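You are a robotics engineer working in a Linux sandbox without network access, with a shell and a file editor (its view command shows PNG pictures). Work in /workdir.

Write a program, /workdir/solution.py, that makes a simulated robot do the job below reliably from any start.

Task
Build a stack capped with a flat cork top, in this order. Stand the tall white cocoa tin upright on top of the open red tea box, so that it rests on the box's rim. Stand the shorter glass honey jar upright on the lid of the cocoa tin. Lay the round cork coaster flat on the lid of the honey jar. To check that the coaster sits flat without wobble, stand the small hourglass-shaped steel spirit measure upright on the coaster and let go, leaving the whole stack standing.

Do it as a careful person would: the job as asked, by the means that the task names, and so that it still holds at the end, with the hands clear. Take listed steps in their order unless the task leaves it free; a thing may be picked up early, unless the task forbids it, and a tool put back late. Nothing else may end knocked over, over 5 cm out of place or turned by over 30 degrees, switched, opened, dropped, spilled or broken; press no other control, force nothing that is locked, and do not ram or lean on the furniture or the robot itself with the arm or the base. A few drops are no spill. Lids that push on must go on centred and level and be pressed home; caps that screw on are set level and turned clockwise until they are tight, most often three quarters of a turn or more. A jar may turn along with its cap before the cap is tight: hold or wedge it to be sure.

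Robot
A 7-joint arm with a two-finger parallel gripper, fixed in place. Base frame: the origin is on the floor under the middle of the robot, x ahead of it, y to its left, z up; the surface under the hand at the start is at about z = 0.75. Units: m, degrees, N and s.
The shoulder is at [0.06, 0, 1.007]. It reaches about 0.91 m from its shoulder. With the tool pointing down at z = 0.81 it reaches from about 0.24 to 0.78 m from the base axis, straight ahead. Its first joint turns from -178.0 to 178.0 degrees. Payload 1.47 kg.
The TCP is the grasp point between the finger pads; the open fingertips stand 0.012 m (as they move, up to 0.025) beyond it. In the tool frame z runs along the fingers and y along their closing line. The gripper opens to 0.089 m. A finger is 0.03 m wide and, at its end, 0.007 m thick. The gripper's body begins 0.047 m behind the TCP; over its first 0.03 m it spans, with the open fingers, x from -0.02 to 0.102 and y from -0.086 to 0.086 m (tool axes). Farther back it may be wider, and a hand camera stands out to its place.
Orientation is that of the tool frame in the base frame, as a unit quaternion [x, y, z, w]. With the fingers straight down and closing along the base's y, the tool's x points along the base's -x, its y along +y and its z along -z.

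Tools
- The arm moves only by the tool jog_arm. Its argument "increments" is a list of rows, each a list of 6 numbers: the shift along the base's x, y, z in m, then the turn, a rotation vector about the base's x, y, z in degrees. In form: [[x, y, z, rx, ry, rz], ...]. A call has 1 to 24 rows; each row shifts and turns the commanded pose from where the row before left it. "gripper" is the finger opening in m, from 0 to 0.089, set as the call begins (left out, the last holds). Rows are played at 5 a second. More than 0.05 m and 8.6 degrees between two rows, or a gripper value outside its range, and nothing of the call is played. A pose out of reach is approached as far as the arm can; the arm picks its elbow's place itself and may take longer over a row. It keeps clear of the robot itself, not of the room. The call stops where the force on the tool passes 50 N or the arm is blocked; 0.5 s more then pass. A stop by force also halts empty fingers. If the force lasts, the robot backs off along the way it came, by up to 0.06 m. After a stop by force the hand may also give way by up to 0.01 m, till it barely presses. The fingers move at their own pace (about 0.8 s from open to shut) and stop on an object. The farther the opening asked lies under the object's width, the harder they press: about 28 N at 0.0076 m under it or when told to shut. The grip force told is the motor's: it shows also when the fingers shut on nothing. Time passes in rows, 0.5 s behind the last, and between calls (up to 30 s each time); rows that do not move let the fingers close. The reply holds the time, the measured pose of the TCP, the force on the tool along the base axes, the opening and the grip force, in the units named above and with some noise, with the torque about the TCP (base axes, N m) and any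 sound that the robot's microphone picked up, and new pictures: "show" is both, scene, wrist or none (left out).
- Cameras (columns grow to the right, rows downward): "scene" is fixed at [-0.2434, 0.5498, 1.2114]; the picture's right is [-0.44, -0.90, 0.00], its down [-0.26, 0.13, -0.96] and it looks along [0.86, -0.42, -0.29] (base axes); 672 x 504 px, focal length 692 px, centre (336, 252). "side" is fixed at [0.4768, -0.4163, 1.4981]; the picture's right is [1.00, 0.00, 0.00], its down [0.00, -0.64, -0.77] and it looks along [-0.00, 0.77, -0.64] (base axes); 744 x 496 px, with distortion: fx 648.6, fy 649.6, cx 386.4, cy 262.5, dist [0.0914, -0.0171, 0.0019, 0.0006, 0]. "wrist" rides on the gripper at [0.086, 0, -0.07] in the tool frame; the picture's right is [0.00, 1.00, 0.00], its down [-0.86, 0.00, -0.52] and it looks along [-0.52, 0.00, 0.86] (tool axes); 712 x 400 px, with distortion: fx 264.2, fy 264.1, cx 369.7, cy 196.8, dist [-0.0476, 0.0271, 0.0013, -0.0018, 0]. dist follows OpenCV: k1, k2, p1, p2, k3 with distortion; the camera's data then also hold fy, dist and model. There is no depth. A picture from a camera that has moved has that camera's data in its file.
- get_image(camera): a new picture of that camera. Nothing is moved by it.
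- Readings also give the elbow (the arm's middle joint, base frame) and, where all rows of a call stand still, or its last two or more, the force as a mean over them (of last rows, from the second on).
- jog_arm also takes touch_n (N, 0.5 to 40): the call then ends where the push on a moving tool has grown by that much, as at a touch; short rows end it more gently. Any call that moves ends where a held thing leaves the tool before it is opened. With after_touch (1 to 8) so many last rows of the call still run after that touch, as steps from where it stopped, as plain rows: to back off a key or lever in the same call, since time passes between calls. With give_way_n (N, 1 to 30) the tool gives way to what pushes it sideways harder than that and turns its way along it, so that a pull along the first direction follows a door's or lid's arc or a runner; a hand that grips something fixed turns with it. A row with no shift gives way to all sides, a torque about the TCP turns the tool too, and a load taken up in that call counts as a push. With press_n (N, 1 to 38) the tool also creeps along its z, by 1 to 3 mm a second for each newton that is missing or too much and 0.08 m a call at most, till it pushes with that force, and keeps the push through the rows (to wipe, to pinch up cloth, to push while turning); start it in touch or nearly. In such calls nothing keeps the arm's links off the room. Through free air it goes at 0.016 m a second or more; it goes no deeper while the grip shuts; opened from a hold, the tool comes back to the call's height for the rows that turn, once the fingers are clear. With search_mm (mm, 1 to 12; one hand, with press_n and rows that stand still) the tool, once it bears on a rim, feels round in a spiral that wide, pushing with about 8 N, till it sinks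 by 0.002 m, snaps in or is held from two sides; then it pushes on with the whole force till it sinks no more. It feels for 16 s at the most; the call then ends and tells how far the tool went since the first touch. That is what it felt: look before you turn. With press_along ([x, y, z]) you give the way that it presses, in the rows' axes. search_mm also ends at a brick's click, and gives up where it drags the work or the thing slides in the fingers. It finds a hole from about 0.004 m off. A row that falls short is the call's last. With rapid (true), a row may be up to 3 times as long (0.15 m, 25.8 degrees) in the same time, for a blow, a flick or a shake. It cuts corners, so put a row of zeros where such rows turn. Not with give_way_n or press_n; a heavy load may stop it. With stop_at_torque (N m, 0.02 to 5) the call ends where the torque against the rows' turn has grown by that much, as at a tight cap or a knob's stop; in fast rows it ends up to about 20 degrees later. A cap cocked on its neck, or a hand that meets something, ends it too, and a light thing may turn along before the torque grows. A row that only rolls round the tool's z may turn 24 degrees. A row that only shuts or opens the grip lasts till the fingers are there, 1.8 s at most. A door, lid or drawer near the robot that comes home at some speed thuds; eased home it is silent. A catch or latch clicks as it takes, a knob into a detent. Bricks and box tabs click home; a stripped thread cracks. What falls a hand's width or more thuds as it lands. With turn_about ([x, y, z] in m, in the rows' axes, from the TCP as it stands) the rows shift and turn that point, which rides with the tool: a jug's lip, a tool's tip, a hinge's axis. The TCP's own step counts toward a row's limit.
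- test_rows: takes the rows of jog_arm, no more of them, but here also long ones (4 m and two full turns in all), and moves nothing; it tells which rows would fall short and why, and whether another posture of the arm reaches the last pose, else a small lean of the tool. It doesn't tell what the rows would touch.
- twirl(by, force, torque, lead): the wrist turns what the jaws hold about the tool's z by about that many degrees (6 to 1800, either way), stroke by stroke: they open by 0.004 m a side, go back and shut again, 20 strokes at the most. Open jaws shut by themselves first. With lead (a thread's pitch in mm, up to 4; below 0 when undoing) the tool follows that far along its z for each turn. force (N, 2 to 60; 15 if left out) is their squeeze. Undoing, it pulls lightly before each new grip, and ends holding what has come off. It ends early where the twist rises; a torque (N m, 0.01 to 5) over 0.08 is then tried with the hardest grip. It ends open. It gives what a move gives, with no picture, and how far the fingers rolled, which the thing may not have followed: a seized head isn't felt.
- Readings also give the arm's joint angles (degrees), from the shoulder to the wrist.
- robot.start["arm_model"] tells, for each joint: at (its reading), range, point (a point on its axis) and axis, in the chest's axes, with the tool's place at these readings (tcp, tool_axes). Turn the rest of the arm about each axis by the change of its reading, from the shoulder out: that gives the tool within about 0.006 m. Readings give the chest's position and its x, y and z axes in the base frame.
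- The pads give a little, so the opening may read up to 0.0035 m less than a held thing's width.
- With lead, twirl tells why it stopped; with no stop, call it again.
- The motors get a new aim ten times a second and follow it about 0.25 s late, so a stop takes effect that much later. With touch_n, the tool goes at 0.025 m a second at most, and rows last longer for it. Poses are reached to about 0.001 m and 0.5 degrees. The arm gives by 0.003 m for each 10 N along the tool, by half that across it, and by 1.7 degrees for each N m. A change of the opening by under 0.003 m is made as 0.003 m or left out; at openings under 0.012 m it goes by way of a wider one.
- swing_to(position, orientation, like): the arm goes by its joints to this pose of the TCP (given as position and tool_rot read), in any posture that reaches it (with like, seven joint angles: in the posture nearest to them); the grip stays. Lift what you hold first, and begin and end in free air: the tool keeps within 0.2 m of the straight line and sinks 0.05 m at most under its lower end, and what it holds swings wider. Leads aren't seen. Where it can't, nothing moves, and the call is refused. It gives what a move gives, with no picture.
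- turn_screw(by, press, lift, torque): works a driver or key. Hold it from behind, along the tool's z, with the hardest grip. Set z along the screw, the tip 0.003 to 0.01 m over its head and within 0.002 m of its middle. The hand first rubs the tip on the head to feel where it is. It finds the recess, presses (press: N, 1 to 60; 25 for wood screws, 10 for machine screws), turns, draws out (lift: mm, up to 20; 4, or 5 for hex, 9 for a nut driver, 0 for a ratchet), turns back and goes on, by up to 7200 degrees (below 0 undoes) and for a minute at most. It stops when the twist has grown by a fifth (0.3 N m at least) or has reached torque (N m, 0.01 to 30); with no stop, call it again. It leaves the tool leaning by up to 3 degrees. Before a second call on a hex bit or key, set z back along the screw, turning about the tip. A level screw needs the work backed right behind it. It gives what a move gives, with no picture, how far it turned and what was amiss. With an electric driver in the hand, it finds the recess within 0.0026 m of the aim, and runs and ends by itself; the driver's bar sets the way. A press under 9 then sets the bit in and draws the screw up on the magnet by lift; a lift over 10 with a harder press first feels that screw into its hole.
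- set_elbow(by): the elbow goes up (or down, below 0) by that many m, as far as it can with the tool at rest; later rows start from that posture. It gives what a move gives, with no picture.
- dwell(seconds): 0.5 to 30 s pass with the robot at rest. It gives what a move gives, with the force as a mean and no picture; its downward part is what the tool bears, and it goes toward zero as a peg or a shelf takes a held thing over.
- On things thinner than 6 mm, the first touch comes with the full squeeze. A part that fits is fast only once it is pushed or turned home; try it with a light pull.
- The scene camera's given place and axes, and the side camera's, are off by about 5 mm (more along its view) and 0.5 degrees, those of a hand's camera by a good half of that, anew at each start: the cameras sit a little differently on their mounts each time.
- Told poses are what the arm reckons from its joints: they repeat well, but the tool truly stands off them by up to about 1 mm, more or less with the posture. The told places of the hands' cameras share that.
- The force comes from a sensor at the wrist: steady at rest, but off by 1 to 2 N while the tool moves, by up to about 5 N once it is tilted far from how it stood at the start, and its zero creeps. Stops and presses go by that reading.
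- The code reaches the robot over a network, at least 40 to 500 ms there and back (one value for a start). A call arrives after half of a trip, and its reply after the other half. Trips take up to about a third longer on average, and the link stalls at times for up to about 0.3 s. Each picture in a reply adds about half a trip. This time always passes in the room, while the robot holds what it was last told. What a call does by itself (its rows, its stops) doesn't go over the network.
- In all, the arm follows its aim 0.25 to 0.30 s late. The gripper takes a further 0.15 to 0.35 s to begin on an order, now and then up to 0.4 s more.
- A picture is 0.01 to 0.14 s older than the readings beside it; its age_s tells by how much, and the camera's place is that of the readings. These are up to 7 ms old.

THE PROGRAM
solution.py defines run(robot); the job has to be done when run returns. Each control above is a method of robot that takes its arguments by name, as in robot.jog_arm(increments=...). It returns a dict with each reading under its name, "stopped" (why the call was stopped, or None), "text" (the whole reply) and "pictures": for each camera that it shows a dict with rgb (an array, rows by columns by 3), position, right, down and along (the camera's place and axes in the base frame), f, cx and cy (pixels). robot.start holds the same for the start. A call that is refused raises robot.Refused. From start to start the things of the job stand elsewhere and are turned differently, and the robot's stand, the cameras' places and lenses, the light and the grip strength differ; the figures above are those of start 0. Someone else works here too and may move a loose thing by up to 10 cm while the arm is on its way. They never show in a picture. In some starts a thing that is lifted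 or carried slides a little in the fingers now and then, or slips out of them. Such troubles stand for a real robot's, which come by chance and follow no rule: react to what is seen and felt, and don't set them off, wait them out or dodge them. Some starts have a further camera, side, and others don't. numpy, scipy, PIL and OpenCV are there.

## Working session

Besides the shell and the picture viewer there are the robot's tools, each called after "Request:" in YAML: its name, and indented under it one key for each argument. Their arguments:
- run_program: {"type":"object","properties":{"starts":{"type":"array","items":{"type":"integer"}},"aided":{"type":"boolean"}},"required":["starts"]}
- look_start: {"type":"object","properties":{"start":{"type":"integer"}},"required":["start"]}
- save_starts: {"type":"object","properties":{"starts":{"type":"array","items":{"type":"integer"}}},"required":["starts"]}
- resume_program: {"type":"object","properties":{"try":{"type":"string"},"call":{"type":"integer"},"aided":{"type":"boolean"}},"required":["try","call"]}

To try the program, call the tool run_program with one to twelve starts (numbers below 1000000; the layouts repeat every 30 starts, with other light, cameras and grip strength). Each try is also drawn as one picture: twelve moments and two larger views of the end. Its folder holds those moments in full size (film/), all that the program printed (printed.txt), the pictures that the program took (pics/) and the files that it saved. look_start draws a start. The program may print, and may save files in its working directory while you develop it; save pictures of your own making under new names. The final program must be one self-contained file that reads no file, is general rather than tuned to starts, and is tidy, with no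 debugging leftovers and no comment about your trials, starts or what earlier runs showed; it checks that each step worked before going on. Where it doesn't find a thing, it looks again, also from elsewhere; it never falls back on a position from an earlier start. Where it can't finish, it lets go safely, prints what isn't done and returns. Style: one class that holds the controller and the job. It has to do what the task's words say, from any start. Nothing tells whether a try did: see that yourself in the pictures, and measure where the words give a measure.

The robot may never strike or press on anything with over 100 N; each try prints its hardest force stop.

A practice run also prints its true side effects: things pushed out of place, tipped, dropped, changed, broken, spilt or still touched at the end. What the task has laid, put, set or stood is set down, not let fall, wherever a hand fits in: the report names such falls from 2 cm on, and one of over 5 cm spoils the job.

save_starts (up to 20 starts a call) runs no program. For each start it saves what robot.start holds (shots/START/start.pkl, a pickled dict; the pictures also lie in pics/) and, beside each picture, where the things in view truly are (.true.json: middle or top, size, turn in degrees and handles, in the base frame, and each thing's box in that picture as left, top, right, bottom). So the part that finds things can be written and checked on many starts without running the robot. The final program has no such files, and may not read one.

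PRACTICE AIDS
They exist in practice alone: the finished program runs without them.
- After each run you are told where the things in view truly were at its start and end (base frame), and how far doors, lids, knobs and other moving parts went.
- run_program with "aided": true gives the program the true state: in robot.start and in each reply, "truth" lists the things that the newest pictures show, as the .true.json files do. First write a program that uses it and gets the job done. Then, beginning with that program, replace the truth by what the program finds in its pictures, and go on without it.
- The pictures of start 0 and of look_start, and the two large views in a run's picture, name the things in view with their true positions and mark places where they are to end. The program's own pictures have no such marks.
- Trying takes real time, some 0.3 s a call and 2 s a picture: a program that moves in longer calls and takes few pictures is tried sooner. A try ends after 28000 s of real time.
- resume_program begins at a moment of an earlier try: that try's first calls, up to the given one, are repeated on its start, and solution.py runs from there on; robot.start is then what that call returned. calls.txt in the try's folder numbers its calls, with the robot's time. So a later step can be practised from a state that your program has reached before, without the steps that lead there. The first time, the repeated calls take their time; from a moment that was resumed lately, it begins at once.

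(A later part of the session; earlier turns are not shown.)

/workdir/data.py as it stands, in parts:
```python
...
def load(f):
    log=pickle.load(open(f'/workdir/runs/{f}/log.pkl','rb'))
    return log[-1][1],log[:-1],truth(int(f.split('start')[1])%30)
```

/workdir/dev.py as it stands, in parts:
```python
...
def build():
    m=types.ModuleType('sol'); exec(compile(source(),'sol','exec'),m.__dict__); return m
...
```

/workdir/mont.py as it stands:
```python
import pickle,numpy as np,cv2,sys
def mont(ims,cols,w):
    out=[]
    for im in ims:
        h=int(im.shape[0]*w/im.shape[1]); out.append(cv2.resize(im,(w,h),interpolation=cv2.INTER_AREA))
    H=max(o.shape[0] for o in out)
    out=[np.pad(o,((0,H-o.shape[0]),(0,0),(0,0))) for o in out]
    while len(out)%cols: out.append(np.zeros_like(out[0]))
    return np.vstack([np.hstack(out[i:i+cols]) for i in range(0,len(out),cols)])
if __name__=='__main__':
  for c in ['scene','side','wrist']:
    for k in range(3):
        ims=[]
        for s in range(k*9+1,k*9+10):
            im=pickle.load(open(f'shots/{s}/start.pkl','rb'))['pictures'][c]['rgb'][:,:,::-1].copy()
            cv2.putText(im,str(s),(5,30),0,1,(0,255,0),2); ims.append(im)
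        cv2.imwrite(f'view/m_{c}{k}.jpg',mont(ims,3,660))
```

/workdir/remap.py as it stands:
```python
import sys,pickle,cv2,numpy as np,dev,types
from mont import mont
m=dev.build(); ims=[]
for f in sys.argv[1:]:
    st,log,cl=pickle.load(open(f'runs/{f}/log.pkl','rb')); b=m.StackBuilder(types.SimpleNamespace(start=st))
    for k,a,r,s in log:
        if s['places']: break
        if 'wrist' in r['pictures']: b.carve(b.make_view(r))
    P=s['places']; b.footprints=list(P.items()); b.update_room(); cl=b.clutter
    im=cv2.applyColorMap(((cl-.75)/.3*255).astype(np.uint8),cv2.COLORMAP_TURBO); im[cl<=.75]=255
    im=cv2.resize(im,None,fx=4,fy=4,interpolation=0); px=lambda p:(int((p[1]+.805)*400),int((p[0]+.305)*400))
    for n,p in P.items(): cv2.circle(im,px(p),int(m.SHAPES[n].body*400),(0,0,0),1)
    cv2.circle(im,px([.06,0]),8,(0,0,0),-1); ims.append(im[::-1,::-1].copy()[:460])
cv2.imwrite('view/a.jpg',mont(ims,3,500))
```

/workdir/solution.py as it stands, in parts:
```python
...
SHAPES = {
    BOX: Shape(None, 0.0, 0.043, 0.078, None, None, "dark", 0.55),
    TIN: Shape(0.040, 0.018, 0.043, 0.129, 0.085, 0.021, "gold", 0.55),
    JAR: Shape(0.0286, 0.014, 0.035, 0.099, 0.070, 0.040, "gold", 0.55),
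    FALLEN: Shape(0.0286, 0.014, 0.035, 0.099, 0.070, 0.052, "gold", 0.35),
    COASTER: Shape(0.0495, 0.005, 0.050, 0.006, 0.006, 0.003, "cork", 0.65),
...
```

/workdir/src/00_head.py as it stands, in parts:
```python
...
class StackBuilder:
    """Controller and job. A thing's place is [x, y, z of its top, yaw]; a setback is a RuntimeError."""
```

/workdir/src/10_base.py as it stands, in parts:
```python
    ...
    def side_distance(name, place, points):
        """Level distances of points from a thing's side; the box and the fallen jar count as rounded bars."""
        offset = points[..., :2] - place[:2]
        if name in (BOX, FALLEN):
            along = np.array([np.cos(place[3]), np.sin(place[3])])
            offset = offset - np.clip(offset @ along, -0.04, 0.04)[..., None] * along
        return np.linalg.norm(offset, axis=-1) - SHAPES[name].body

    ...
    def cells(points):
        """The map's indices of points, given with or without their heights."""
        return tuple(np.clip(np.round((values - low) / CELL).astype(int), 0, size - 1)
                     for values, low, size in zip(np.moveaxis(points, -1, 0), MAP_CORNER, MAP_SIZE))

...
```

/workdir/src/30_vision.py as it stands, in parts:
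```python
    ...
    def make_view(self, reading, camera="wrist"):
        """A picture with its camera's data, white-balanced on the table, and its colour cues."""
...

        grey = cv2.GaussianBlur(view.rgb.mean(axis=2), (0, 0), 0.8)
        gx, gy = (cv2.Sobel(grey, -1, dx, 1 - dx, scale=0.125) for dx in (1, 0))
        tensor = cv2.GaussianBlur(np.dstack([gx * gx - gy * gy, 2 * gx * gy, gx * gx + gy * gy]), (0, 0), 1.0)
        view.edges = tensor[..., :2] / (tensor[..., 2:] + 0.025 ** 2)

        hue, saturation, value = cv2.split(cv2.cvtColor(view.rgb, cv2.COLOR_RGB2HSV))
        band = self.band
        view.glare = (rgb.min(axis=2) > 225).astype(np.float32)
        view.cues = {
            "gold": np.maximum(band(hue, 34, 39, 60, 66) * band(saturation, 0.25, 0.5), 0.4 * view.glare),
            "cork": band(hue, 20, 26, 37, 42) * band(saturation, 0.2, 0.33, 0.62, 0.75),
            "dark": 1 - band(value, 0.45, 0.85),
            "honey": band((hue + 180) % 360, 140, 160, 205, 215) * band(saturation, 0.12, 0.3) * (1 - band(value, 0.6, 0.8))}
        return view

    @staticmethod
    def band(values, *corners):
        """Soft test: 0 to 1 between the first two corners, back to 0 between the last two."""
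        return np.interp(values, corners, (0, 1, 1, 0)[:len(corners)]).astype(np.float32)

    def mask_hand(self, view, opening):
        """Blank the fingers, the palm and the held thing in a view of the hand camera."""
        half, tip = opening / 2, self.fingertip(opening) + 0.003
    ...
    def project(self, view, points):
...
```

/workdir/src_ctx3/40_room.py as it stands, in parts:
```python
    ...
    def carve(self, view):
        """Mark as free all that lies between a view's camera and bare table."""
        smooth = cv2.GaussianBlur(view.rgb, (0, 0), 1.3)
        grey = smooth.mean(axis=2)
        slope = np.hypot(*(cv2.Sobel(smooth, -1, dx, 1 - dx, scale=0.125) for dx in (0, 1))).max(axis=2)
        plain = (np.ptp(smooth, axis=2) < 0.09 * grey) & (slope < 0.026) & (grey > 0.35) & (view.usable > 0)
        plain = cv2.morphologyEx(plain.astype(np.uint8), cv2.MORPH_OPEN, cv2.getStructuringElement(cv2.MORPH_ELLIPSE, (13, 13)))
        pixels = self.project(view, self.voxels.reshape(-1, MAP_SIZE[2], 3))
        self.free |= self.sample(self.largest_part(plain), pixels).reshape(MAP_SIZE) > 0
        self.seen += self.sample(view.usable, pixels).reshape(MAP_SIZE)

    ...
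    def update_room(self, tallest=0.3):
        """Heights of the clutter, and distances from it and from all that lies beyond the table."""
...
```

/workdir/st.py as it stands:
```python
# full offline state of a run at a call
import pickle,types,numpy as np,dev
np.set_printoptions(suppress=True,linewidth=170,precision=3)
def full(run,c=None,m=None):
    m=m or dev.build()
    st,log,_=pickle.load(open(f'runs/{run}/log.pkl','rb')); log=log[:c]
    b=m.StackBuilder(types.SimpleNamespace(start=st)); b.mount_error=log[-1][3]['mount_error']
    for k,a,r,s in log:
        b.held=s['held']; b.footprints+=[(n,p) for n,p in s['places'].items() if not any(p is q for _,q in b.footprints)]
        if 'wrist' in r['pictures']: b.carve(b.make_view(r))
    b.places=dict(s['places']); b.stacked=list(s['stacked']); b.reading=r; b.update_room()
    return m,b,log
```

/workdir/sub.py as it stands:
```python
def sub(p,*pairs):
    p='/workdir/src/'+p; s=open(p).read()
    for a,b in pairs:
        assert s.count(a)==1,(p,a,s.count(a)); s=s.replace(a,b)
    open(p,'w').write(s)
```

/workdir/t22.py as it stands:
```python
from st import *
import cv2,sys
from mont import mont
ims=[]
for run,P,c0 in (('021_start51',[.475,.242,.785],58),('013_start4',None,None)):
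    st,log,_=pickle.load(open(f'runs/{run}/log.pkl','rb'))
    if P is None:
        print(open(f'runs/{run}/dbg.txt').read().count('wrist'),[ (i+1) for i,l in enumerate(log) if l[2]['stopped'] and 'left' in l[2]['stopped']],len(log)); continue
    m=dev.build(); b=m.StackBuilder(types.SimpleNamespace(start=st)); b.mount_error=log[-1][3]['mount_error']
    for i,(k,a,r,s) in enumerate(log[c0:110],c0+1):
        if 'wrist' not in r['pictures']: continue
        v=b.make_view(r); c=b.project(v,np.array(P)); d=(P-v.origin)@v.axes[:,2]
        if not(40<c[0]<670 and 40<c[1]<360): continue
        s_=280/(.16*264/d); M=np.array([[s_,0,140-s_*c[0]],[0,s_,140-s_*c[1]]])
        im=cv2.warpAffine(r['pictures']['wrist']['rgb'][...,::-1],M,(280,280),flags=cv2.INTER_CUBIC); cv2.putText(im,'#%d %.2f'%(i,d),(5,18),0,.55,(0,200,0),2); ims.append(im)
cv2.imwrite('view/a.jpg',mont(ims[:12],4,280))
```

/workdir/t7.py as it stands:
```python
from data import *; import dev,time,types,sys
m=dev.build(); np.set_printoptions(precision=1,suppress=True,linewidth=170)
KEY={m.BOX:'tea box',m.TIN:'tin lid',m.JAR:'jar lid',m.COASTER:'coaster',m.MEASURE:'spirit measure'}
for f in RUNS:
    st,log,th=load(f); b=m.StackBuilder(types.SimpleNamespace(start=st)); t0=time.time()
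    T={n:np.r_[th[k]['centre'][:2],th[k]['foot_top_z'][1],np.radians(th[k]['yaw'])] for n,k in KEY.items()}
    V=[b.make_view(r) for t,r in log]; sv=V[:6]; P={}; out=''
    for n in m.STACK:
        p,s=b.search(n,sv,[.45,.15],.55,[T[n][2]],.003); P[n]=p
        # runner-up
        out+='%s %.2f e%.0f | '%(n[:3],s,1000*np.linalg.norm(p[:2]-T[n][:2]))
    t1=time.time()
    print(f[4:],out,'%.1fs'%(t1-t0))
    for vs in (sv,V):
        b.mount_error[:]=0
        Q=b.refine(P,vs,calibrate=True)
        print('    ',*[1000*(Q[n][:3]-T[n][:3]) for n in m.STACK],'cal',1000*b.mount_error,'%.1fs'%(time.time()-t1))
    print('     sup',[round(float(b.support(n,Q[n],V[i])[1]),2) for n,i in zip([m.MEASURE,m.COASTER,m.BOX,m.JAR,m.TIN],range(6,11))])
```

```bash
cd /workdir && cat > t24.py <<'EOF'
import sys,cv2,numpy as np
from st import full
m,b,log=full(sys.argv[1],int(sys.argv[2]))
np.set_printoptions(linewidth=250)
x0,y0=float(sys.argv[3]),float(sys.argv[4])
i,j=b.cells(np.array([x0,y0]))
print('rows x from',x0-.1,'cols y from',y0-.1)
print(((b.clutter[i-10:i+11,j-10:j+11]-.75)*100).round().astype(int))
print(b.table[i-10:i+11,j-10:j+11])
print(b.free[i-10:i+11,j-10:j+11,0].astype(int))
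print([(n,p.round(3)) for n,p in b.footprints if np.linalg.norm(p[:2]-[x0,y0])<.15][:3])
EOF
python3 t24.py 028_start52 135 0.335 0.609; ls shots/22/pics; python3 -c "
import json;d=json.load(open('shots/22/pics/000_scene.true.json'));print(d)" | cut -c1-2500
```

```text
000_scene.json
000_scene.png
000_scene.true.json
000_side.json
000_side.png
000_side.true.json
000_wrist.json
000_wrist.png
000_wrist.true.json
{'time_s': 0.0, 'things': [{'name': 'cocoa tin', 'centre': [0.629, -0.028, 0.813], 'size': [0.078, 0.078, 0.126], 'yaw': -55.0, 'tilt': 0, 'foot_top_z': [0.75, 0.876], 'box': [444, 398, 529, 504]}, {'name': 'tea box', 'centre': [0.484, 0.249, 0.789], 'size': [0.14, 0.066, 0.078], 'yaw': -175.0, 'tilt': 0, 'foot_top_z': [0.75, 0.828], 'box': [267, 318, 371, 396]}, {'name': 'honey jar', 'centre': [0.663, 0.245, 0.798], 'size': [0.07, 0.07, 0.096], 'yaw': -53.0, 'tilt': 0, 'foot_top_z': [0.75, 0.846], 'box': [417, 322, 468, 385]}, {'name': 'lid', 'centre': [0.629, -0.028, 0.87], 'size': [0.086, 0.086, 0.018], 'yaw': -55.0, 'tilt': 0, 'foot_top_z': [0.861, 0.879], 'box': [447, 364, 530, 417]}, {'name': 'coaster', 'centre': [0.551, 0.439, 0.815], 'size': [0.1, 0.1, 0.006], 'yaw': -45.0, 'tilt': 0, 'foot_top_z': [0.812, 0.818], 'box': [316, 281, 376, 304]}, {'name': 'lid', 'centre': [0.663, 0.245, 0.842], 'size': [0.06, 0.059, 0.014], 'yaw': -53.0, 'tilt': 0, 'foot_top_z': [0.835, 0.849], 'box': [423, 304, 465, 328]}, {'name': 'spirit measure', 'centre': [0.465, 0.501, 0.794], 'size': [0.044, 0.042, 0.088], 'yaw': -145.0, 'tilt': 0, 'foot_top_z': [0.75, 0.838], 'box': [279, 267, 305, 322]}]}Traceback (most recent call last):
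  File "/workdir/t24.py", line 3, in <module>
    m,b,log=full(sys.argv[1],int(sys.argv[2]))
            ~~~~^^^^^^^^^^^^^^^^^^^^^^^^^^^^^^
  File "/workdir/st.py", line 7, in full
    b=m.StackBuilder(types.SimpleNamespace(start=st)); b.mount_error=log[-1][3]['mount_error']
  File "sol", line 77, in __init__
AttributeError: 'types.SimpleNamespace' object has no attribute 'Refused'
```

View /workdir/runs/028_start52/film.png

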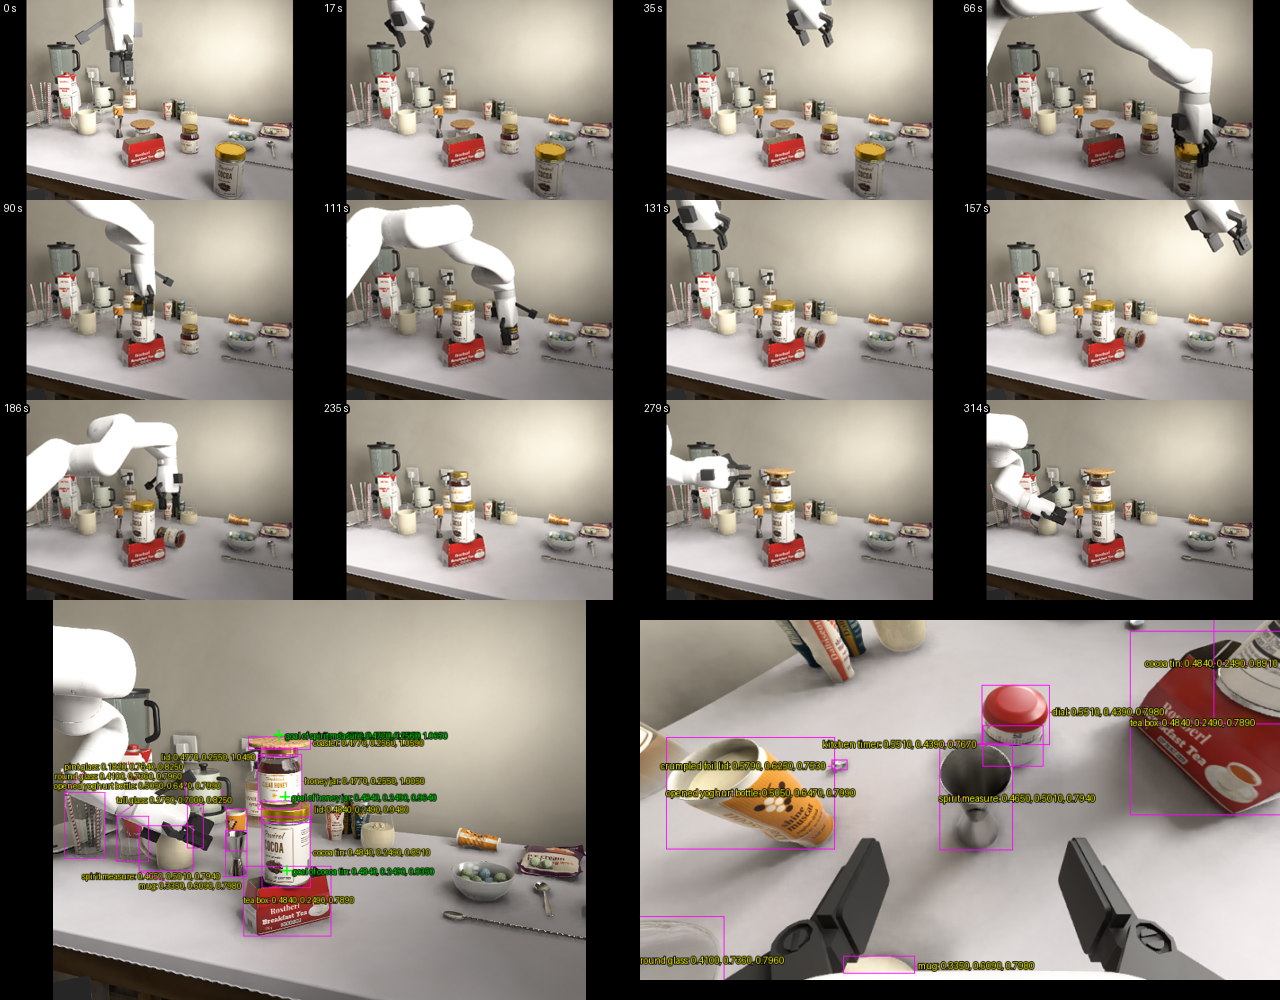

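```bash
cd /workdir && sed -i 's/types.SimpleNamespace(start=st)/types.SimpleNamespace(start=st,Refused=KeyError)/' st.py && grep -l "SimpleNamespace(start=" *.py; python3 t24.py 028_start52 135 0.335 0.609
```

```text
ov.py
remap.py
st.py
t11.py
t12.py
t16.py
t17.py
t19.py
t22.py
t7.py
t8.py
t9.py
rows x from 0.23500000000000001 cols y from 0.509
[[0 0 0 0 0 0 0 0 0 0 0 0 0 0 0 0 0 0 0 0 0]
 [0 0 0 0 0 0 0 0 0 0 0 0 0 0 0 0 0 0 0 0 0]
 [0 0 0 0 0 0 0 0 0 0 0 0 0 0 0 0 0 0 0 0 0]
 [0 0 0 0 0 0 0 0 0 0 0 0 0 0 0 0 0 0 0 0 0]
 [0 0 0 0 0 0 0 0 0 0 0 0 0 0 0 0 0 0 0 0 0]
 [0 0 0 0 0 0 0 0 0 0 0 0 0 0 0 0 0 0 0 0 0]
 [0 0 0 0 0 0 0 0 0 0 0 0 0 0 0 0 0 0 0 0 0]
 [0 0 0 0 0 0 0 0 0 0 0 0 0 0 0 1 1 1 0 0 0]
 [0 0 0 0 0 0 0 0 0 0 0 0 0 0 0 1 1 1 0 0 0]
 [0 0 0 0 0 0 0 0 0 0 0 0 0 0 0 1 1 1 0 0 0]
 [0 0 0 0 0 0 0 0 0 0 0 0 0 0 0 0 0 0 0 0 0]
 [0 0 0 0 0 0 0 0 0 0 0 0 0 0 0 0 0 0 0 0 0]
 [0 0 0 0 0 0 0 0 0 0 0 0 0 0 0 0 0 0 0 0 0]
 [0 0 0 0 0 0 0 0 0 0 0 0 0 0 0 0 0 0 0 0 0]
 [0 0 0 0 0 0 0 0 0 0 0 0 0 0 0 0 0 0 0 0 0]
 [0 0 0 0 0 0 0 0 0 0 0 0 0 0 0 0 0 0 0 0 0]
 [0 0 0 0 0 0 0 0 0 0 0 0 0 0 0 0 0 0 0 0 0]
 [0 0 0 0 0 0 0 0 0 0 0 0 0 0 0 0 0 0 0 0 0]
 [0 0 0 0 0 0 0 0 0 0 0 0 0 0 0 0 0 0 0 0 0]
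 [0 0 0 0 0 0 0 0 0 0 0 0 0 0 0 0 0 0 0 0 0]
 [0 0 0 0 0 0 0 0 0 0 0 0 0 0 0 0 0 0 0 0 0]]
[[1 1 1 1 1 1 1 1 1 1 1 1 1 1 1 1 1 1 1 1 1]
 [1 1 1 1 1 1 1 1 1 1 1 1 1 1 1 1 1 1 1 1 1]
 [1 1 1 1 1 1 1 1 1 1 1 1 1 1 1 1 1 1 1 1 1]
 [1 1 1 1 1 1 1 1 1 1 1 1 1 1 1 1 1 1 1 1 1]
 [1 1 1 1 1 1 1 1 1 1 1 1 1 1 1 1 1 1 1 1 1]
 [1 1 1 1 1 1 1 1 1 1 1 1 1 1 1 1 1 1 1 1 1]
 [1 1 1 1 1 1 1 1 1 1 1 1 1 1 1 1 1 1 1 1 1]
 [1 1 1 1 1 1 1 1 1 1 1 1 1 1 1 1 1 1 1 1 1]
 [1 1 1 1 1 1 1 1 1 1 1 1 1 1 1 1 1 1 1 1 1]
 [1 1 1 1 1 1 1 1 1 1 1 1 1 1 1 1 1 1 1 1 1]
 [1 1 1 1 1 1 1 1 1 1 1 1 1 1 1 1 1 1 1 1 1]
 [1 1 1 1 1 1 1 1 1 1 1 1 1 1 1 1 1 1 1 1 1]
 [1 1 1 1 1 1 1 1 1 1 1 1 1 1 1 1 1 1 1 1 1]
 [1 1 1 1 1 1 1 1 1 1 1 1 1 1 1 1 1 1 1 1 1]
 [1 1 1 1 1 1 1 1 1 1 1 1 1 1 1 1 1 1 1 1 1]
 [1 1 1 1 1 1 1 1 1 1 1 1 1 1 1 1 1 1 1 1 1]
 [1 1 1 1 1 1 1 1 1 1 1 1 1 1 1 1 1 1 1 1 1]
 [1 1 1 1 1 1 1 1 1 1 1 1 1 1 1 1 1 1 1 1 1]
 [1 1 1 1 1 1 1 1 1 1 1 1 1 1 1 1 1 1 1 1 1]
 [1 1 1 1 1 1 1 1 1 1 1 1 1 1 1 1 1 1 1 1 1]
 [1 1 1 1 1 1 1 1 1 1 1 1 1 1 1 1 1 1 1 1 1]]
[[1 1 1 1 1 1 1 1 1 1 1 1 1 1 1 1 1 1 1 1 1]
 [1 1 1 1 1 1 1 1 1 1 1 1 1 1 1 1 1 1 1 1 1]
 [1 1 1 1 1 1 1 1 1 1 1 1 1 1 1 1 1 0 1 1 1]
 [1 1 1 1 1 1 1 1 1 1 1 1 1 1 1 1 1 1 1 1 1]
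 [1 1 1 1 1 1 1 1 1 1 1 1 1 1 1 1 0 1 1 1 1]
 [1 1 1 1 1 1 1 1 1 1 1 1 1 1 0 0 1 1 1 1 1]
 [1 1 1 1 1 1 1 1 1 1 1 1 1 0 0 0 1 1 1 1 1]
 [1 1 1 1 1 1 1 1 1 1 0 0 0 0 0 0 0 0 0 1 1]
 [1 1 1 1 1 1 1 1 0 0 0 1 1 1 1 0 0 0 1 1 1]
 [1 1 1 1 1 1 1 0 0 1 1 1 1 1 1 0 0 0 1 1 1]
 [1 1 1 1 1 1 0 1 1 1 1 1 1 1 1 0 1 1 1 1 1]
 [1 1 1 1 1 1 0 1 1 1 1 1 1 1 1 0 1 1 1 1 1]
 [1 1 1 1 1 1 0 1 1 1 1 1 1 1 1 1 1 1 1 1 1]
 [1 1 1 1 1 1 0 1 1 1 1 1 1 1 1 1 1 1 1 1 1]
 [1 1 1 1 1 1 1 0 0 1 1 1 1 1 1 1 1 1 1 1 1]
 [1 1 1 1 1 1 1 1 0 0 0 1 1 1 1 1 1 1 1 1 1]
 [1 1 1 1 1 1 1 1 1 1 1 1 1 1 1 1 1 1 1 1 1]
 [1 1 1 1 1 1 1 1 1 1 1 1 1 1 1 1 1 1 1 1 1]
 [1 1 1 1 1 1 1 1 1 1 1 1 1 1 1 1 1 1 1 1 1]
 [1 1 1 1 1 1 1 1 1 1 1 1 1 1 1 1 1 1 1 1 1]
 [1 1 1 1 1 1 1 1 1 1 1 1 1 1 1 1 1 1 1 1 1]]
[]
```

```bash
cd /workdir && sed -i 's/SimpleNamespace(start=\([a-z]*\))/SimpleNamespace(start=\1,Refused=KeyError)/' ov.py remap.py t1?.py t22.py t7.py t8.py t9.py && cat > t25.py <<'EOF'
import sys,cv2,numpy as np,pickle,types,dev
from mont import mont
m=dev.build()
run=sys.argv[1]; x0,y0=float(sys.argv[2]),float(sys.argv[3])
st,log,_=pickle.load(open(f'runs/{run}/log.pkl','rb'))
b=m.StackBuilder(types.SimpleNamespace(start=st,Refused=KeyError)); b.mount_error=log[-1][3]['mount_error']
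i,j=b.cells(np.array([x0,y0])); ims=[]
for n,(k,a,r,s) in enumerate(log):
    if 'wrist' not in r['pictures']: continue
    b.held=s['held']; v=b.make_view(r); b.free[:]=False
    got={}
    lp=b.largest_part
    def spy(mask): got['m']=lp(mask); return got['m']
    b.largest_part=spy; b.carve(v); b.largest_part=lp
    f=b.free[i-2:i+3,j-2:j+3,:8].mean()
    if f>0.02:
        print(n+1,round(f,2)); im=r['pictures']['wrist']['rgb'][...,::-1].copy()
        cs,_=cv2.findContours(got['m'],cv2.RETR_LIST,cv2.CHAIN_APPROX_SIMPLE); cv2.drawContours(im,cs,-1,(0,255,0),1)
        cv2.putText(im,str(n+1),(5,20),0,.7,(0,0,255),2); ims.append(im)
cv2.imwrite('view/a.jpg',mont(ims[:6],2,712))
EOF
python3 t25.py 028_start52 0.335 0.609
```

```text
62 0.56
```

View /workdir/view/a.jpg

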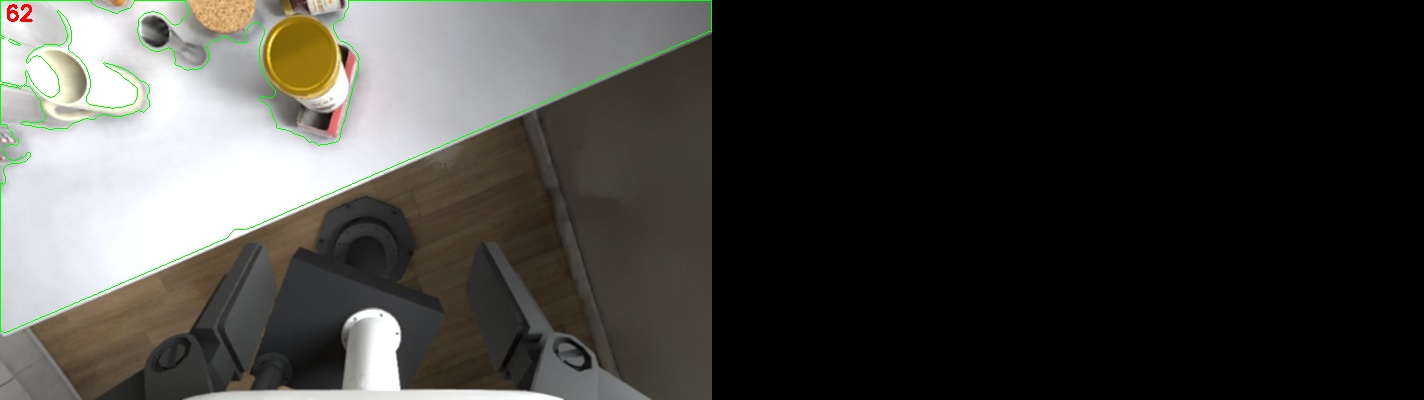

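```bash
cd /workdir && ls runs | tr '\n' ' ' | fold -w 200; echo; cat remap.py; cat xmon.py; du -sh runs
```

```text
003_start0 004_start0 005_start4 006_start1 006_start2 006_start5 006_start6 007_start1 007_start11 007_start25 007_start26 007_start28 007_start5 007_start7 007_start8 008_start2 009_start2 010_start
2 011_start0 011_start1 011_start10 011_start11 011_start3 011_start5 011_start6 011_start8 012_start10 013_start11 013_start12 013_start13 013_start14 013_start15 013_start16 013_start17 013_start4 0
13_start5 013_start6 013_start7 013_start9 014_start17 015_start17 016_start17 017_start11 017_start14 017_start17 017_start4 018_start17 019_start18 019_start19 019_start20 019_start21 019_start22 01
9_start23 019_start24 019_start25 019_start26 019_start27 019_start28 019_start29 020_start18 020_start24 020_start25 020_start28 021_start40 021_start41 021_start42 021_start43 021_start44 021_start4
5 021_start46 021_start47 021_start48 021_start49 021_start50 021_start51 022_start49 023_start49 024_start49 025_start49 026_start49 027_start51 027_start52 027_start53 027_start54 027_start55 027_st
art56 027_start57 027_start58 028_start45 028_start52 028_start55 028_start56 028_start57 028_start59 028_start60 028_start61 
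import sys,pickle,cv2,numpy as np,dev,types
from mont import mont
m=dev.build(); ims=[]
for f in sys.argv[1:]:
    st,log,cl=pickle.load(open(f'runs/{f}/log.pkl','rb')); b=m.StackBuilder(types.SimpleNamespace(start=st,Refused=KeyError))
    for k,a,r,s in log:
        if s['places']: break
        if 'wrist' in r['pictures']: b.carve(b.make_view(r))
    P=s['places']; b.footprints=list(P.items()); b.update_room(); cl=b.clutter
    im=cv2.applyColorMap(((cl-.75)/.3*255).astype(np.uint8),cv2.COLORMAP_TURBO); im[cl<=.75]=255
    im=cv2.resize(im,None,fx=4,fy=4,interpolation=0); px=lambda p:(int((p[1]+.805)*400),int((p[0]+.305)*400))
    for n,p in P.items(): cv2.circle(im,px(p),int(m.SHAPES[n].body*400),(0,0,0),1)
    cv2.circle(im,px([.06,0]),8,(0,0,0),-1); ims.append(im[::-1,::-1].copy()[:460])
cv2.imwrite('view/a.jpg',mont(ims,3,500))
CH=2
def monitor(b,CH=CH):
    jog=b.jog
    def j(rows,**o):
        if not b.held: return jog(rows,**o)
        rows=np.asarray(rows,float); s=None
        for part in np.array_split(rows,-(-len(rows)//CH)):
            o['show']='wrist'; key=b.held.name if b.held else ''
            try: s=jog(part,**o)
            finally:
                p,R=b.pose
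                for t in b.reading.get('truth',[]):
                    if t['name']==key: print('TRUE',key,((np.array(t['centre'])-p)@R*1000).round(),t['tilt'],'z %.3f'%p[2],'o',b.reading['opening'])
            if s: break
        return s
    b.jog=j
monitor(b)
4.6G	runs
```

```bash
cd /workdir && cat > t26.py <<'EOF'
# lone carves: views that free ground which many other views saw covered
import sys,cv2,numpy as np,pickle,types,dev,glob
from scipy import ndimage
from mont import mont
m=dev.build(); ims=[]
for run in sorted(sum([glob.glob('runs/'+a+'*') for a in sys.argv[1:]],[])):
    st,log,_=pickle.load(open(f'{run}/log.pkl','rb'))
    b=m.StackBuilder(types.SimpleNamespace(start=st,Refused=KeyError)); b.mount_error=log[-1][3]['mount_error']
    b.voxels=b.voxels[:,:,:46]
    V=[]; fp=[]
    for n,(k,a,r,s) in enumerate(log):
        fp+=[(x,p) for x,p in s['places'].items() if not any(p is q for _,q in fp)]
        if 'wrist' not in r['pictures']: continue
        b.held=s['held']; v=b.make_view(r); got={}
        lp=b.largest_part
        def spy(mask): got['m']=lp(mask); return got['m']
        b.free[:]=0; b.seen[:]=0
        b.largest_part=spy; b.carve(v); b.largest_part=lp
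        V.append((n,b.free[...,0].copy()>0,b.seen[...,0].copy(),got['m'],r,v))
    votes=sum(v[1].astype(int) for v in V); seen=sum(v[2] for v in V)
    lone=(votes>=1)&(votes<=2)&(seen>=6*votes)
    for x,p in fp: lone&=b.side_distance(x,p,b.voxels[:,:,0])>0.03
    lone=ndimage.binary_opening(lone,np.ones((4,4)))
    lab,N=ndimage.label(lone)
    for l in range(1,N+1):
        c=b.voxels[:,:,0][lab==l].mean(0)
        n,f,_,mk,r,v=max(V,key=lambda v:(v[1]&(lab==l)).sum())
        clip=(r['pictures']['wrist']['rgb'].max(2)>252).mean()
        print(run,c[:2].round(2),(lab==l).sum(),n+1,'clip %.2f'%clip,flush=True)
        im=r['pictures']['wrist']['rgb'][...,::-1].copy()
        cs,_=cv2.findContours(mk,cv2.RETR_LIST,cv2.CHAIN_APPROX_SIMPLE); cv2.drawContours(im,cs,-1,(0,255,0),1)
        u=b.project(v,c[None])[0].astype(int); cv2.circle(im,tuple(u.tolist()),4,(0,0,255),-1)
        pad=np.pad(im,((90,90),(120,120),(0,0)))[u[1]:u[1]+180,u[0]:u[0]+240].copy()
        cv2.putText(pad,run[5:].replace('start','')+' '+str(n+1),(2,12),0,.45,(0,0,255),1); ims.append(pad)
pickle.dump(ims,open('view/lone.pkl','wb'))
cv2.imwrite('view/a.jpg',mont(ims[:36],6,240))
EOF
time python3 t26.py 021 027 028 | tail -70
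```

```text
runs/021_start40 [ 1.   -0.06] 33 7 clip 0.01
runs/021_start41 [-0.17  0.93] 162 44 clip 0.03
runs/021_start41 [0.14 0.93] 152 17 clip 0.05
runs/021_start42 [-0.26 -0.03] 132 112 clip 0.12
runs/021_start42 [-0.05 -0.19] 130 121 clip 0.04
runs/021_start42 [ 0.03 -0.26] 16 121 clip 0.04
runs/021_start43 [-0.28  0.81] 29 71 clip 0.14
runs/021_start43 [-0.22  0.92] 229 71 clip 0.14
runs/021_start43 [-0.04  0.95] 48 11 clip 0.00
runs/021_start43 [0.09 0.94] 28 11 clip 0.00
runs/021_start43 [0.76 0.8 ] 189 101 clip 0.00
runs/021_start43 [0.93 0.68] 56 101 clip 0.00
runs/021_start44 [0.01 0.96] 49 15 clip 0.00
runs/021_start44 [1.06 0.54] 70 103 clip 0.01
runs/021_start45 [-0.19  0.65] 16 26 clip 0.00
runs/021_start47 [-0.25  0.63] 69 47 clip 0.00
runs/021_start47 [-0.14  0.53] 16 38 clip 0.00
runs/021_start47 [ 0.82 -0.52] 2222 25 clip 0.00
runs/021_start47 [0.86 0.66] 32 99 clip 0.01
runs/021_start47 [0.91 0.6 ] 28 99 clip 0.01
runs/021_start47 [1.   0.42] 16 27 clip 0.04
runs/021_start48 [-0.25  0.74] 81 74 clip 0.08
runs/021_start48 [-0.16  0.8 ] 35 74 clip 0.08
runs/021_start48 [0.82 0.72] 100 103 clip 0.03
runs/021_start48 [1.02 0.54] 218 103 clip 0.03
runs/021_start48 [1.07 0.35] 16 26 clip 0.09
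runs/021_start49 [-0.28  0.81] 38 41 clip 0.03
runs/021_start50 [0.01 0.89] 29 7 clip 0.10
runs/021_start50 [0.28 0.62] 45 13 clip 0.10
runs/021_start50 [1.01 0.53] 200 102 clip 0.01
runs/021_start50 [ 0.97 -0.1 ] 24 17 clip 0.03
runs/021_start51 [0.08 0.89] 24 184 clip 0.00
runs/021_start51 [0.86 0.77] 971 194 clip 0.00
runs/027_start51 [0.06 0.91] 236 84 clip 0.00
runs/027_start52 [0.12 0.91] 151 75 clip 0.00
runs/027_start52 [0.89 0.83] 313 183 clip 0.01
runs/027_start52 [0.88 0.22] 47 91 clip 0.01
runs/027_start52 [0.98 0.65] 25 179 clip 0.01
runs/027_start53 [-0.28  0.93] 16 36 clip 0.02
runs/027_start54 [0.32 0.66] 41 63 clip 0.11
runs/027_start55 [ 1.03 -0.05] 587 85 clip 0.00
runs/027_start57 [-0.25  0.81] 60 137 clip 0.05
runs/027_start57 [-0.18  0.93] 273 137 clip 0.05
runs/027_start57 [ 0.   -0.16] 230 173 clip 0.02
runs/027_start57 [ 0.98 -0.09] 16 7 clip 0.00
runs/027_start58 [0.79 0.87] 29 149 clip 0.01
runs/028_start45 [-0.19  0.65] 16 26 clip 0.00
runs/028_start45 [-0.11  0.91] 41 36 clip 0.00
runs/028_start45 [0.2  0.91] 26 17 clip 0.00
runs/028_start52 [-0.14  0.01] 24 106 clip 0.08
runs/028_start52 [-0.02 -0.02] 86 106 clip 0.08
runs/028_start52 [ 0.22 -0.6 ] 16 94 clip 0.02
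runs/028_start52 [ 0.25 -0.5 ] 53 94 clip 0.02
runs/028_start52 [0.35 0.62] 47 62 clip 0.12
runs/028_start52 [0.78 0.79] 20 104 clip 0.00
runs/028_start52 [0.83 0.89] 32 114 clip 0.01
runs/028_start57 [-0.18  0.93] 273 108 clip 0.04
runs/028_start57 [0.09 0.37] 24 51 clip 0.00
runs/028_start60 [0.09 0.94] 24 21 clip 0.01
runs/028_start60 [0.86 0.79] 150 91 clip 0.07
runs/028_start61 [ 0.21 -0.74] 615 25 clip 0.06
runs/028_start61 [ 0.66 -0.72] 24 25 clip 0.06
runs/028_start61 [0.91 0.6 ] 31 114 clip 0.00
real	2m43.137s
user	2m43.958s
sys	0m4.592s
```

```bash
cd /workdir && python3 -c "
import pickle,cv2
from mont import mont
ims=pickle.load(open('view/lone.pkl','rb'))
ims=[i for i in ims if i.shape==(180,240,3)]
cv2.imwrite('view/a.jpg',mont(ims[:63],7,220))"
```

```text
(no output)
```

View /workdir/view/a.jpg

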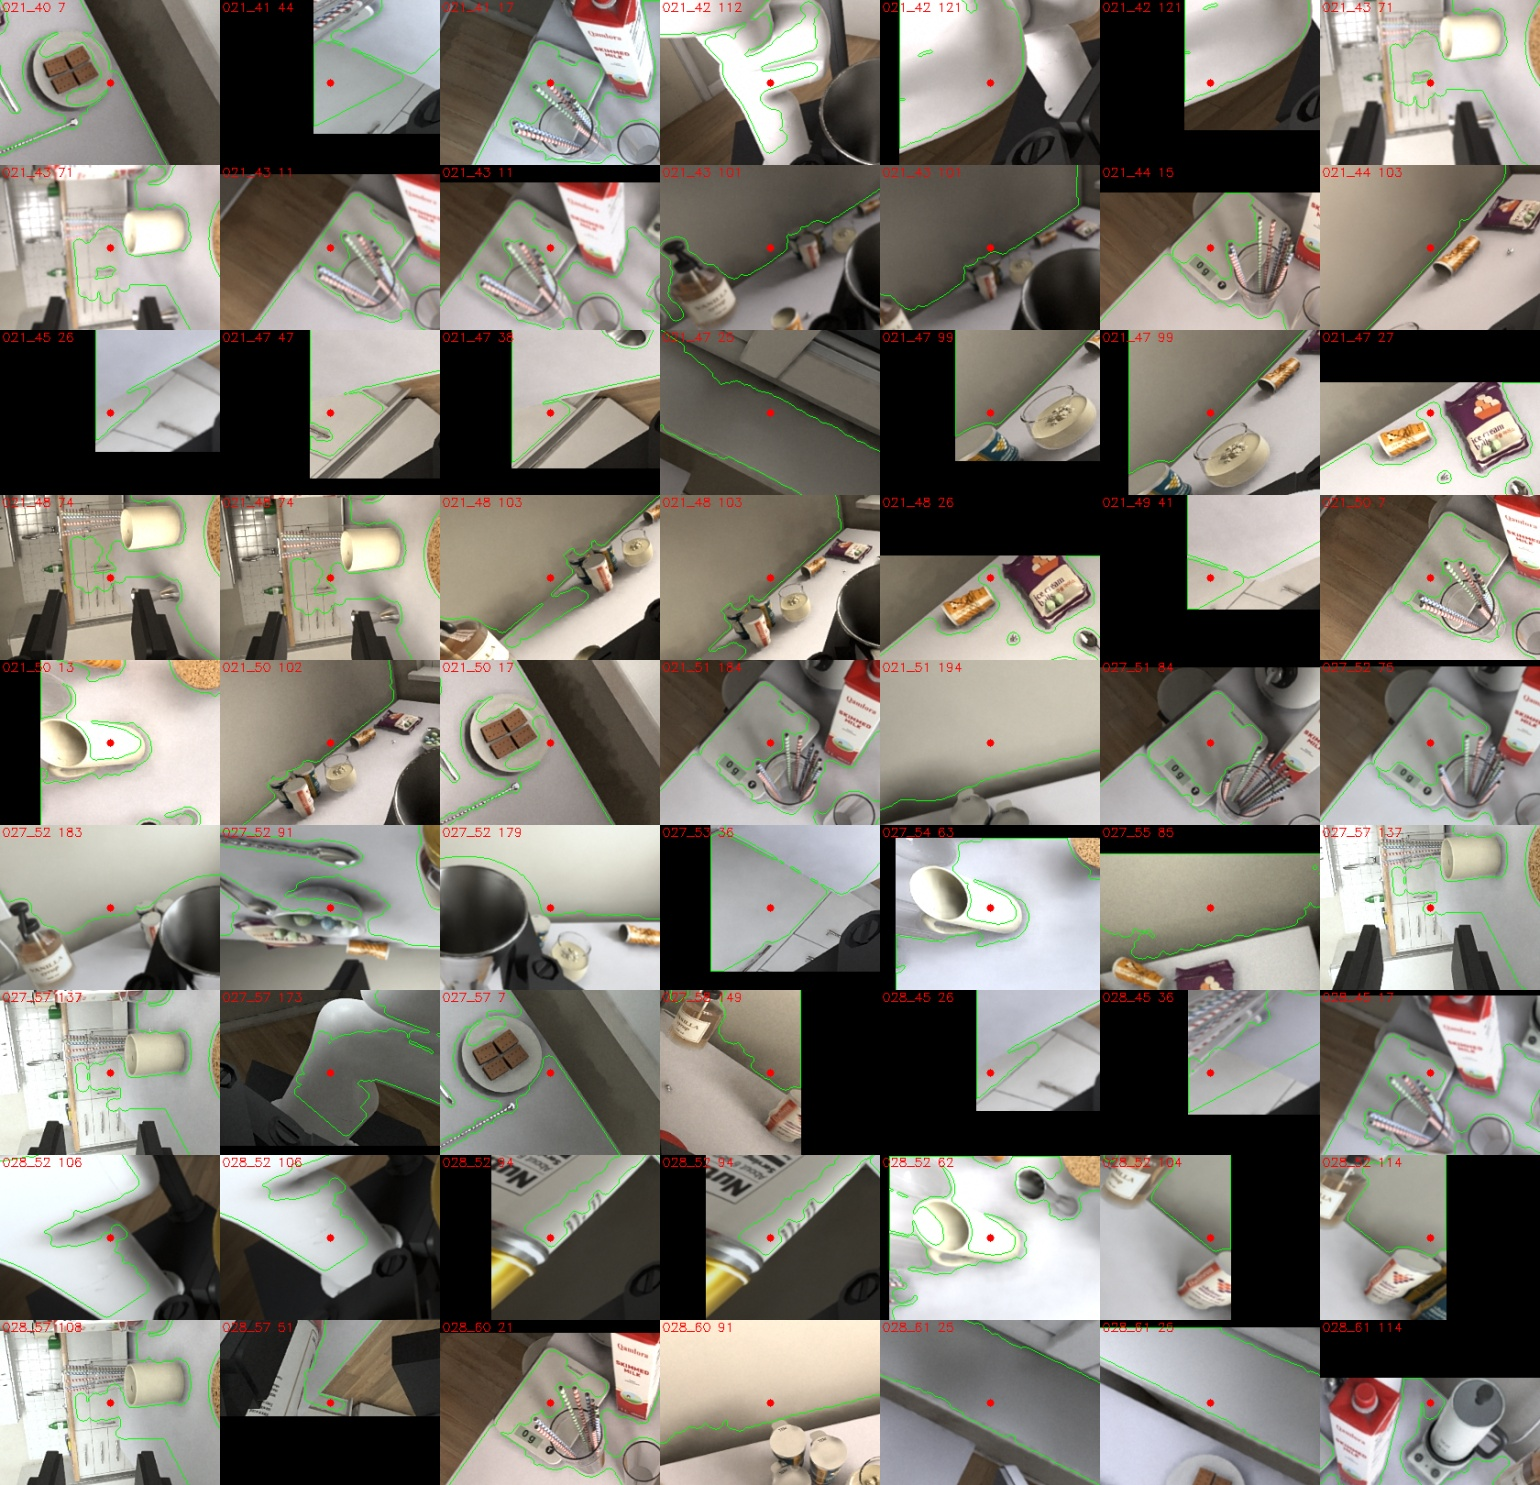

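```bash
cd /workdir && cat sub.py && cat > e1.py <<'EOF'
from sub import sub
sub('40_room.py',('''        """Mark as free all that lies between a view's camera and bare table."""
        smooth = cv2.GaussianBlur(view.rgb, (0, 0), 1.3)
''','''        """Mark as free all that lies between a view's camera and bare table.

        Views that look level show walls rather than the table, and in glare only wide plain areas can be trusted.
        """
        if view.axes[2, 2] > -0.7:
            return
        smooth = cv2.GaussianBlur(view.rgb, (0, 0), 1.3)
'''),('''        plain = cv2.morphologyEx(plain.astype(np.uint8), cv2.MORPH_OPEN, cv2.getStructuringElement(cv2.MORPH_ELLIPSE, (13, 13)))
''','''        plain = self.wide_parts(plain & ~view.clipped, 13) | self.wide_parts(plain, 61)
'''),('''    @staticmethod
    def largest_part''','''    @staticmethod
    def wide_parts(mask, width):
        disc = cv2.getStructuringElement(cv2.MORPH_ELLIPSE, (width, width))
        return cv2.morphologyEx(mask.astype(np.uint8), cv2.MORPH_OPEN, disc, borderValue=0)

    @staticmethod
    def largest_part'''))
sub('30_vision.py',('''        view.glare = ''','''        view.clipped = cv2.GaussianBlur(rgb.max(axis=2), (0, 0), 1.3) > 249
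        view.glare = '''))
EOF
python3 e1.py && cat > t27.py <<'EOF'
# clutter maps after the survey: old source against new
import sys,pickle,cv2,numpy as np,dev,types,glob
from mont import mont
new=dev.build(); old=types.ModuleType('o'); exec(open('/workdir/solution.py').read(),old.__dict__); ims=[]
for f in sys.argv[1:]:
  st,log,cl=pickle.load(open(f'runs/{f}/log.pkl','rb'))
  for m in (old,new):
    b=m.StackBuilder(types.SimpleNamespace(start=st,Refused=KeyError)); b.mount_error=log[-1][3]['mount_error']
    for k,a,r,s in log:
        b.held=s['held']; b.footprints+=[(n,p) for n,p in s['places'].items() if not any(p is q for _,q in b.footprints)]
        if 'wrist' in r['pictures']: b.carve(b.make_view(r))
    P=next(l[3]['places'] for l in log if l[3]['places']); b.update_room(); cl=b.clutter
    im=cv2.applyColorMap(((cl-.75)/.3*255).astype(np.uint8),cv2.COLORMAP_TURBO); im[cl<=.75]=255; im[(b.table==0)]=210
    im=cv2.resize(im,None,fx=4,fy=4,interpolation=0); px=lambda p:(int((p[1]+.805)*400),int((p[0]+.305)*400))
    for n,p in P.items(): cv2.circle(im,px(p),int(m.SHAPES[n].body*400),(0,0,0),1)
    cv2.circle(im,px([.06,0]),8,(0,0,0),-1); ims.append(im[::-1,::-1].copy()[:500])
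cv2.imwrite('view/a.jpg',mont(ims,4,400))
EOF
python3 t27.py 021_start50 027_start54 028_start52 021_start43 021_start48 021_start42 021_start47 027_start57
```

```text
def sub(p,*pairs):
    p='/workdir/src/'+p; s=open(p).read()
    for a,b in pairs:
        assert s.count(a)==1,(p,a,s.count(a)); s=s.replace(a,b)
    open(p,'w').write(s)
```

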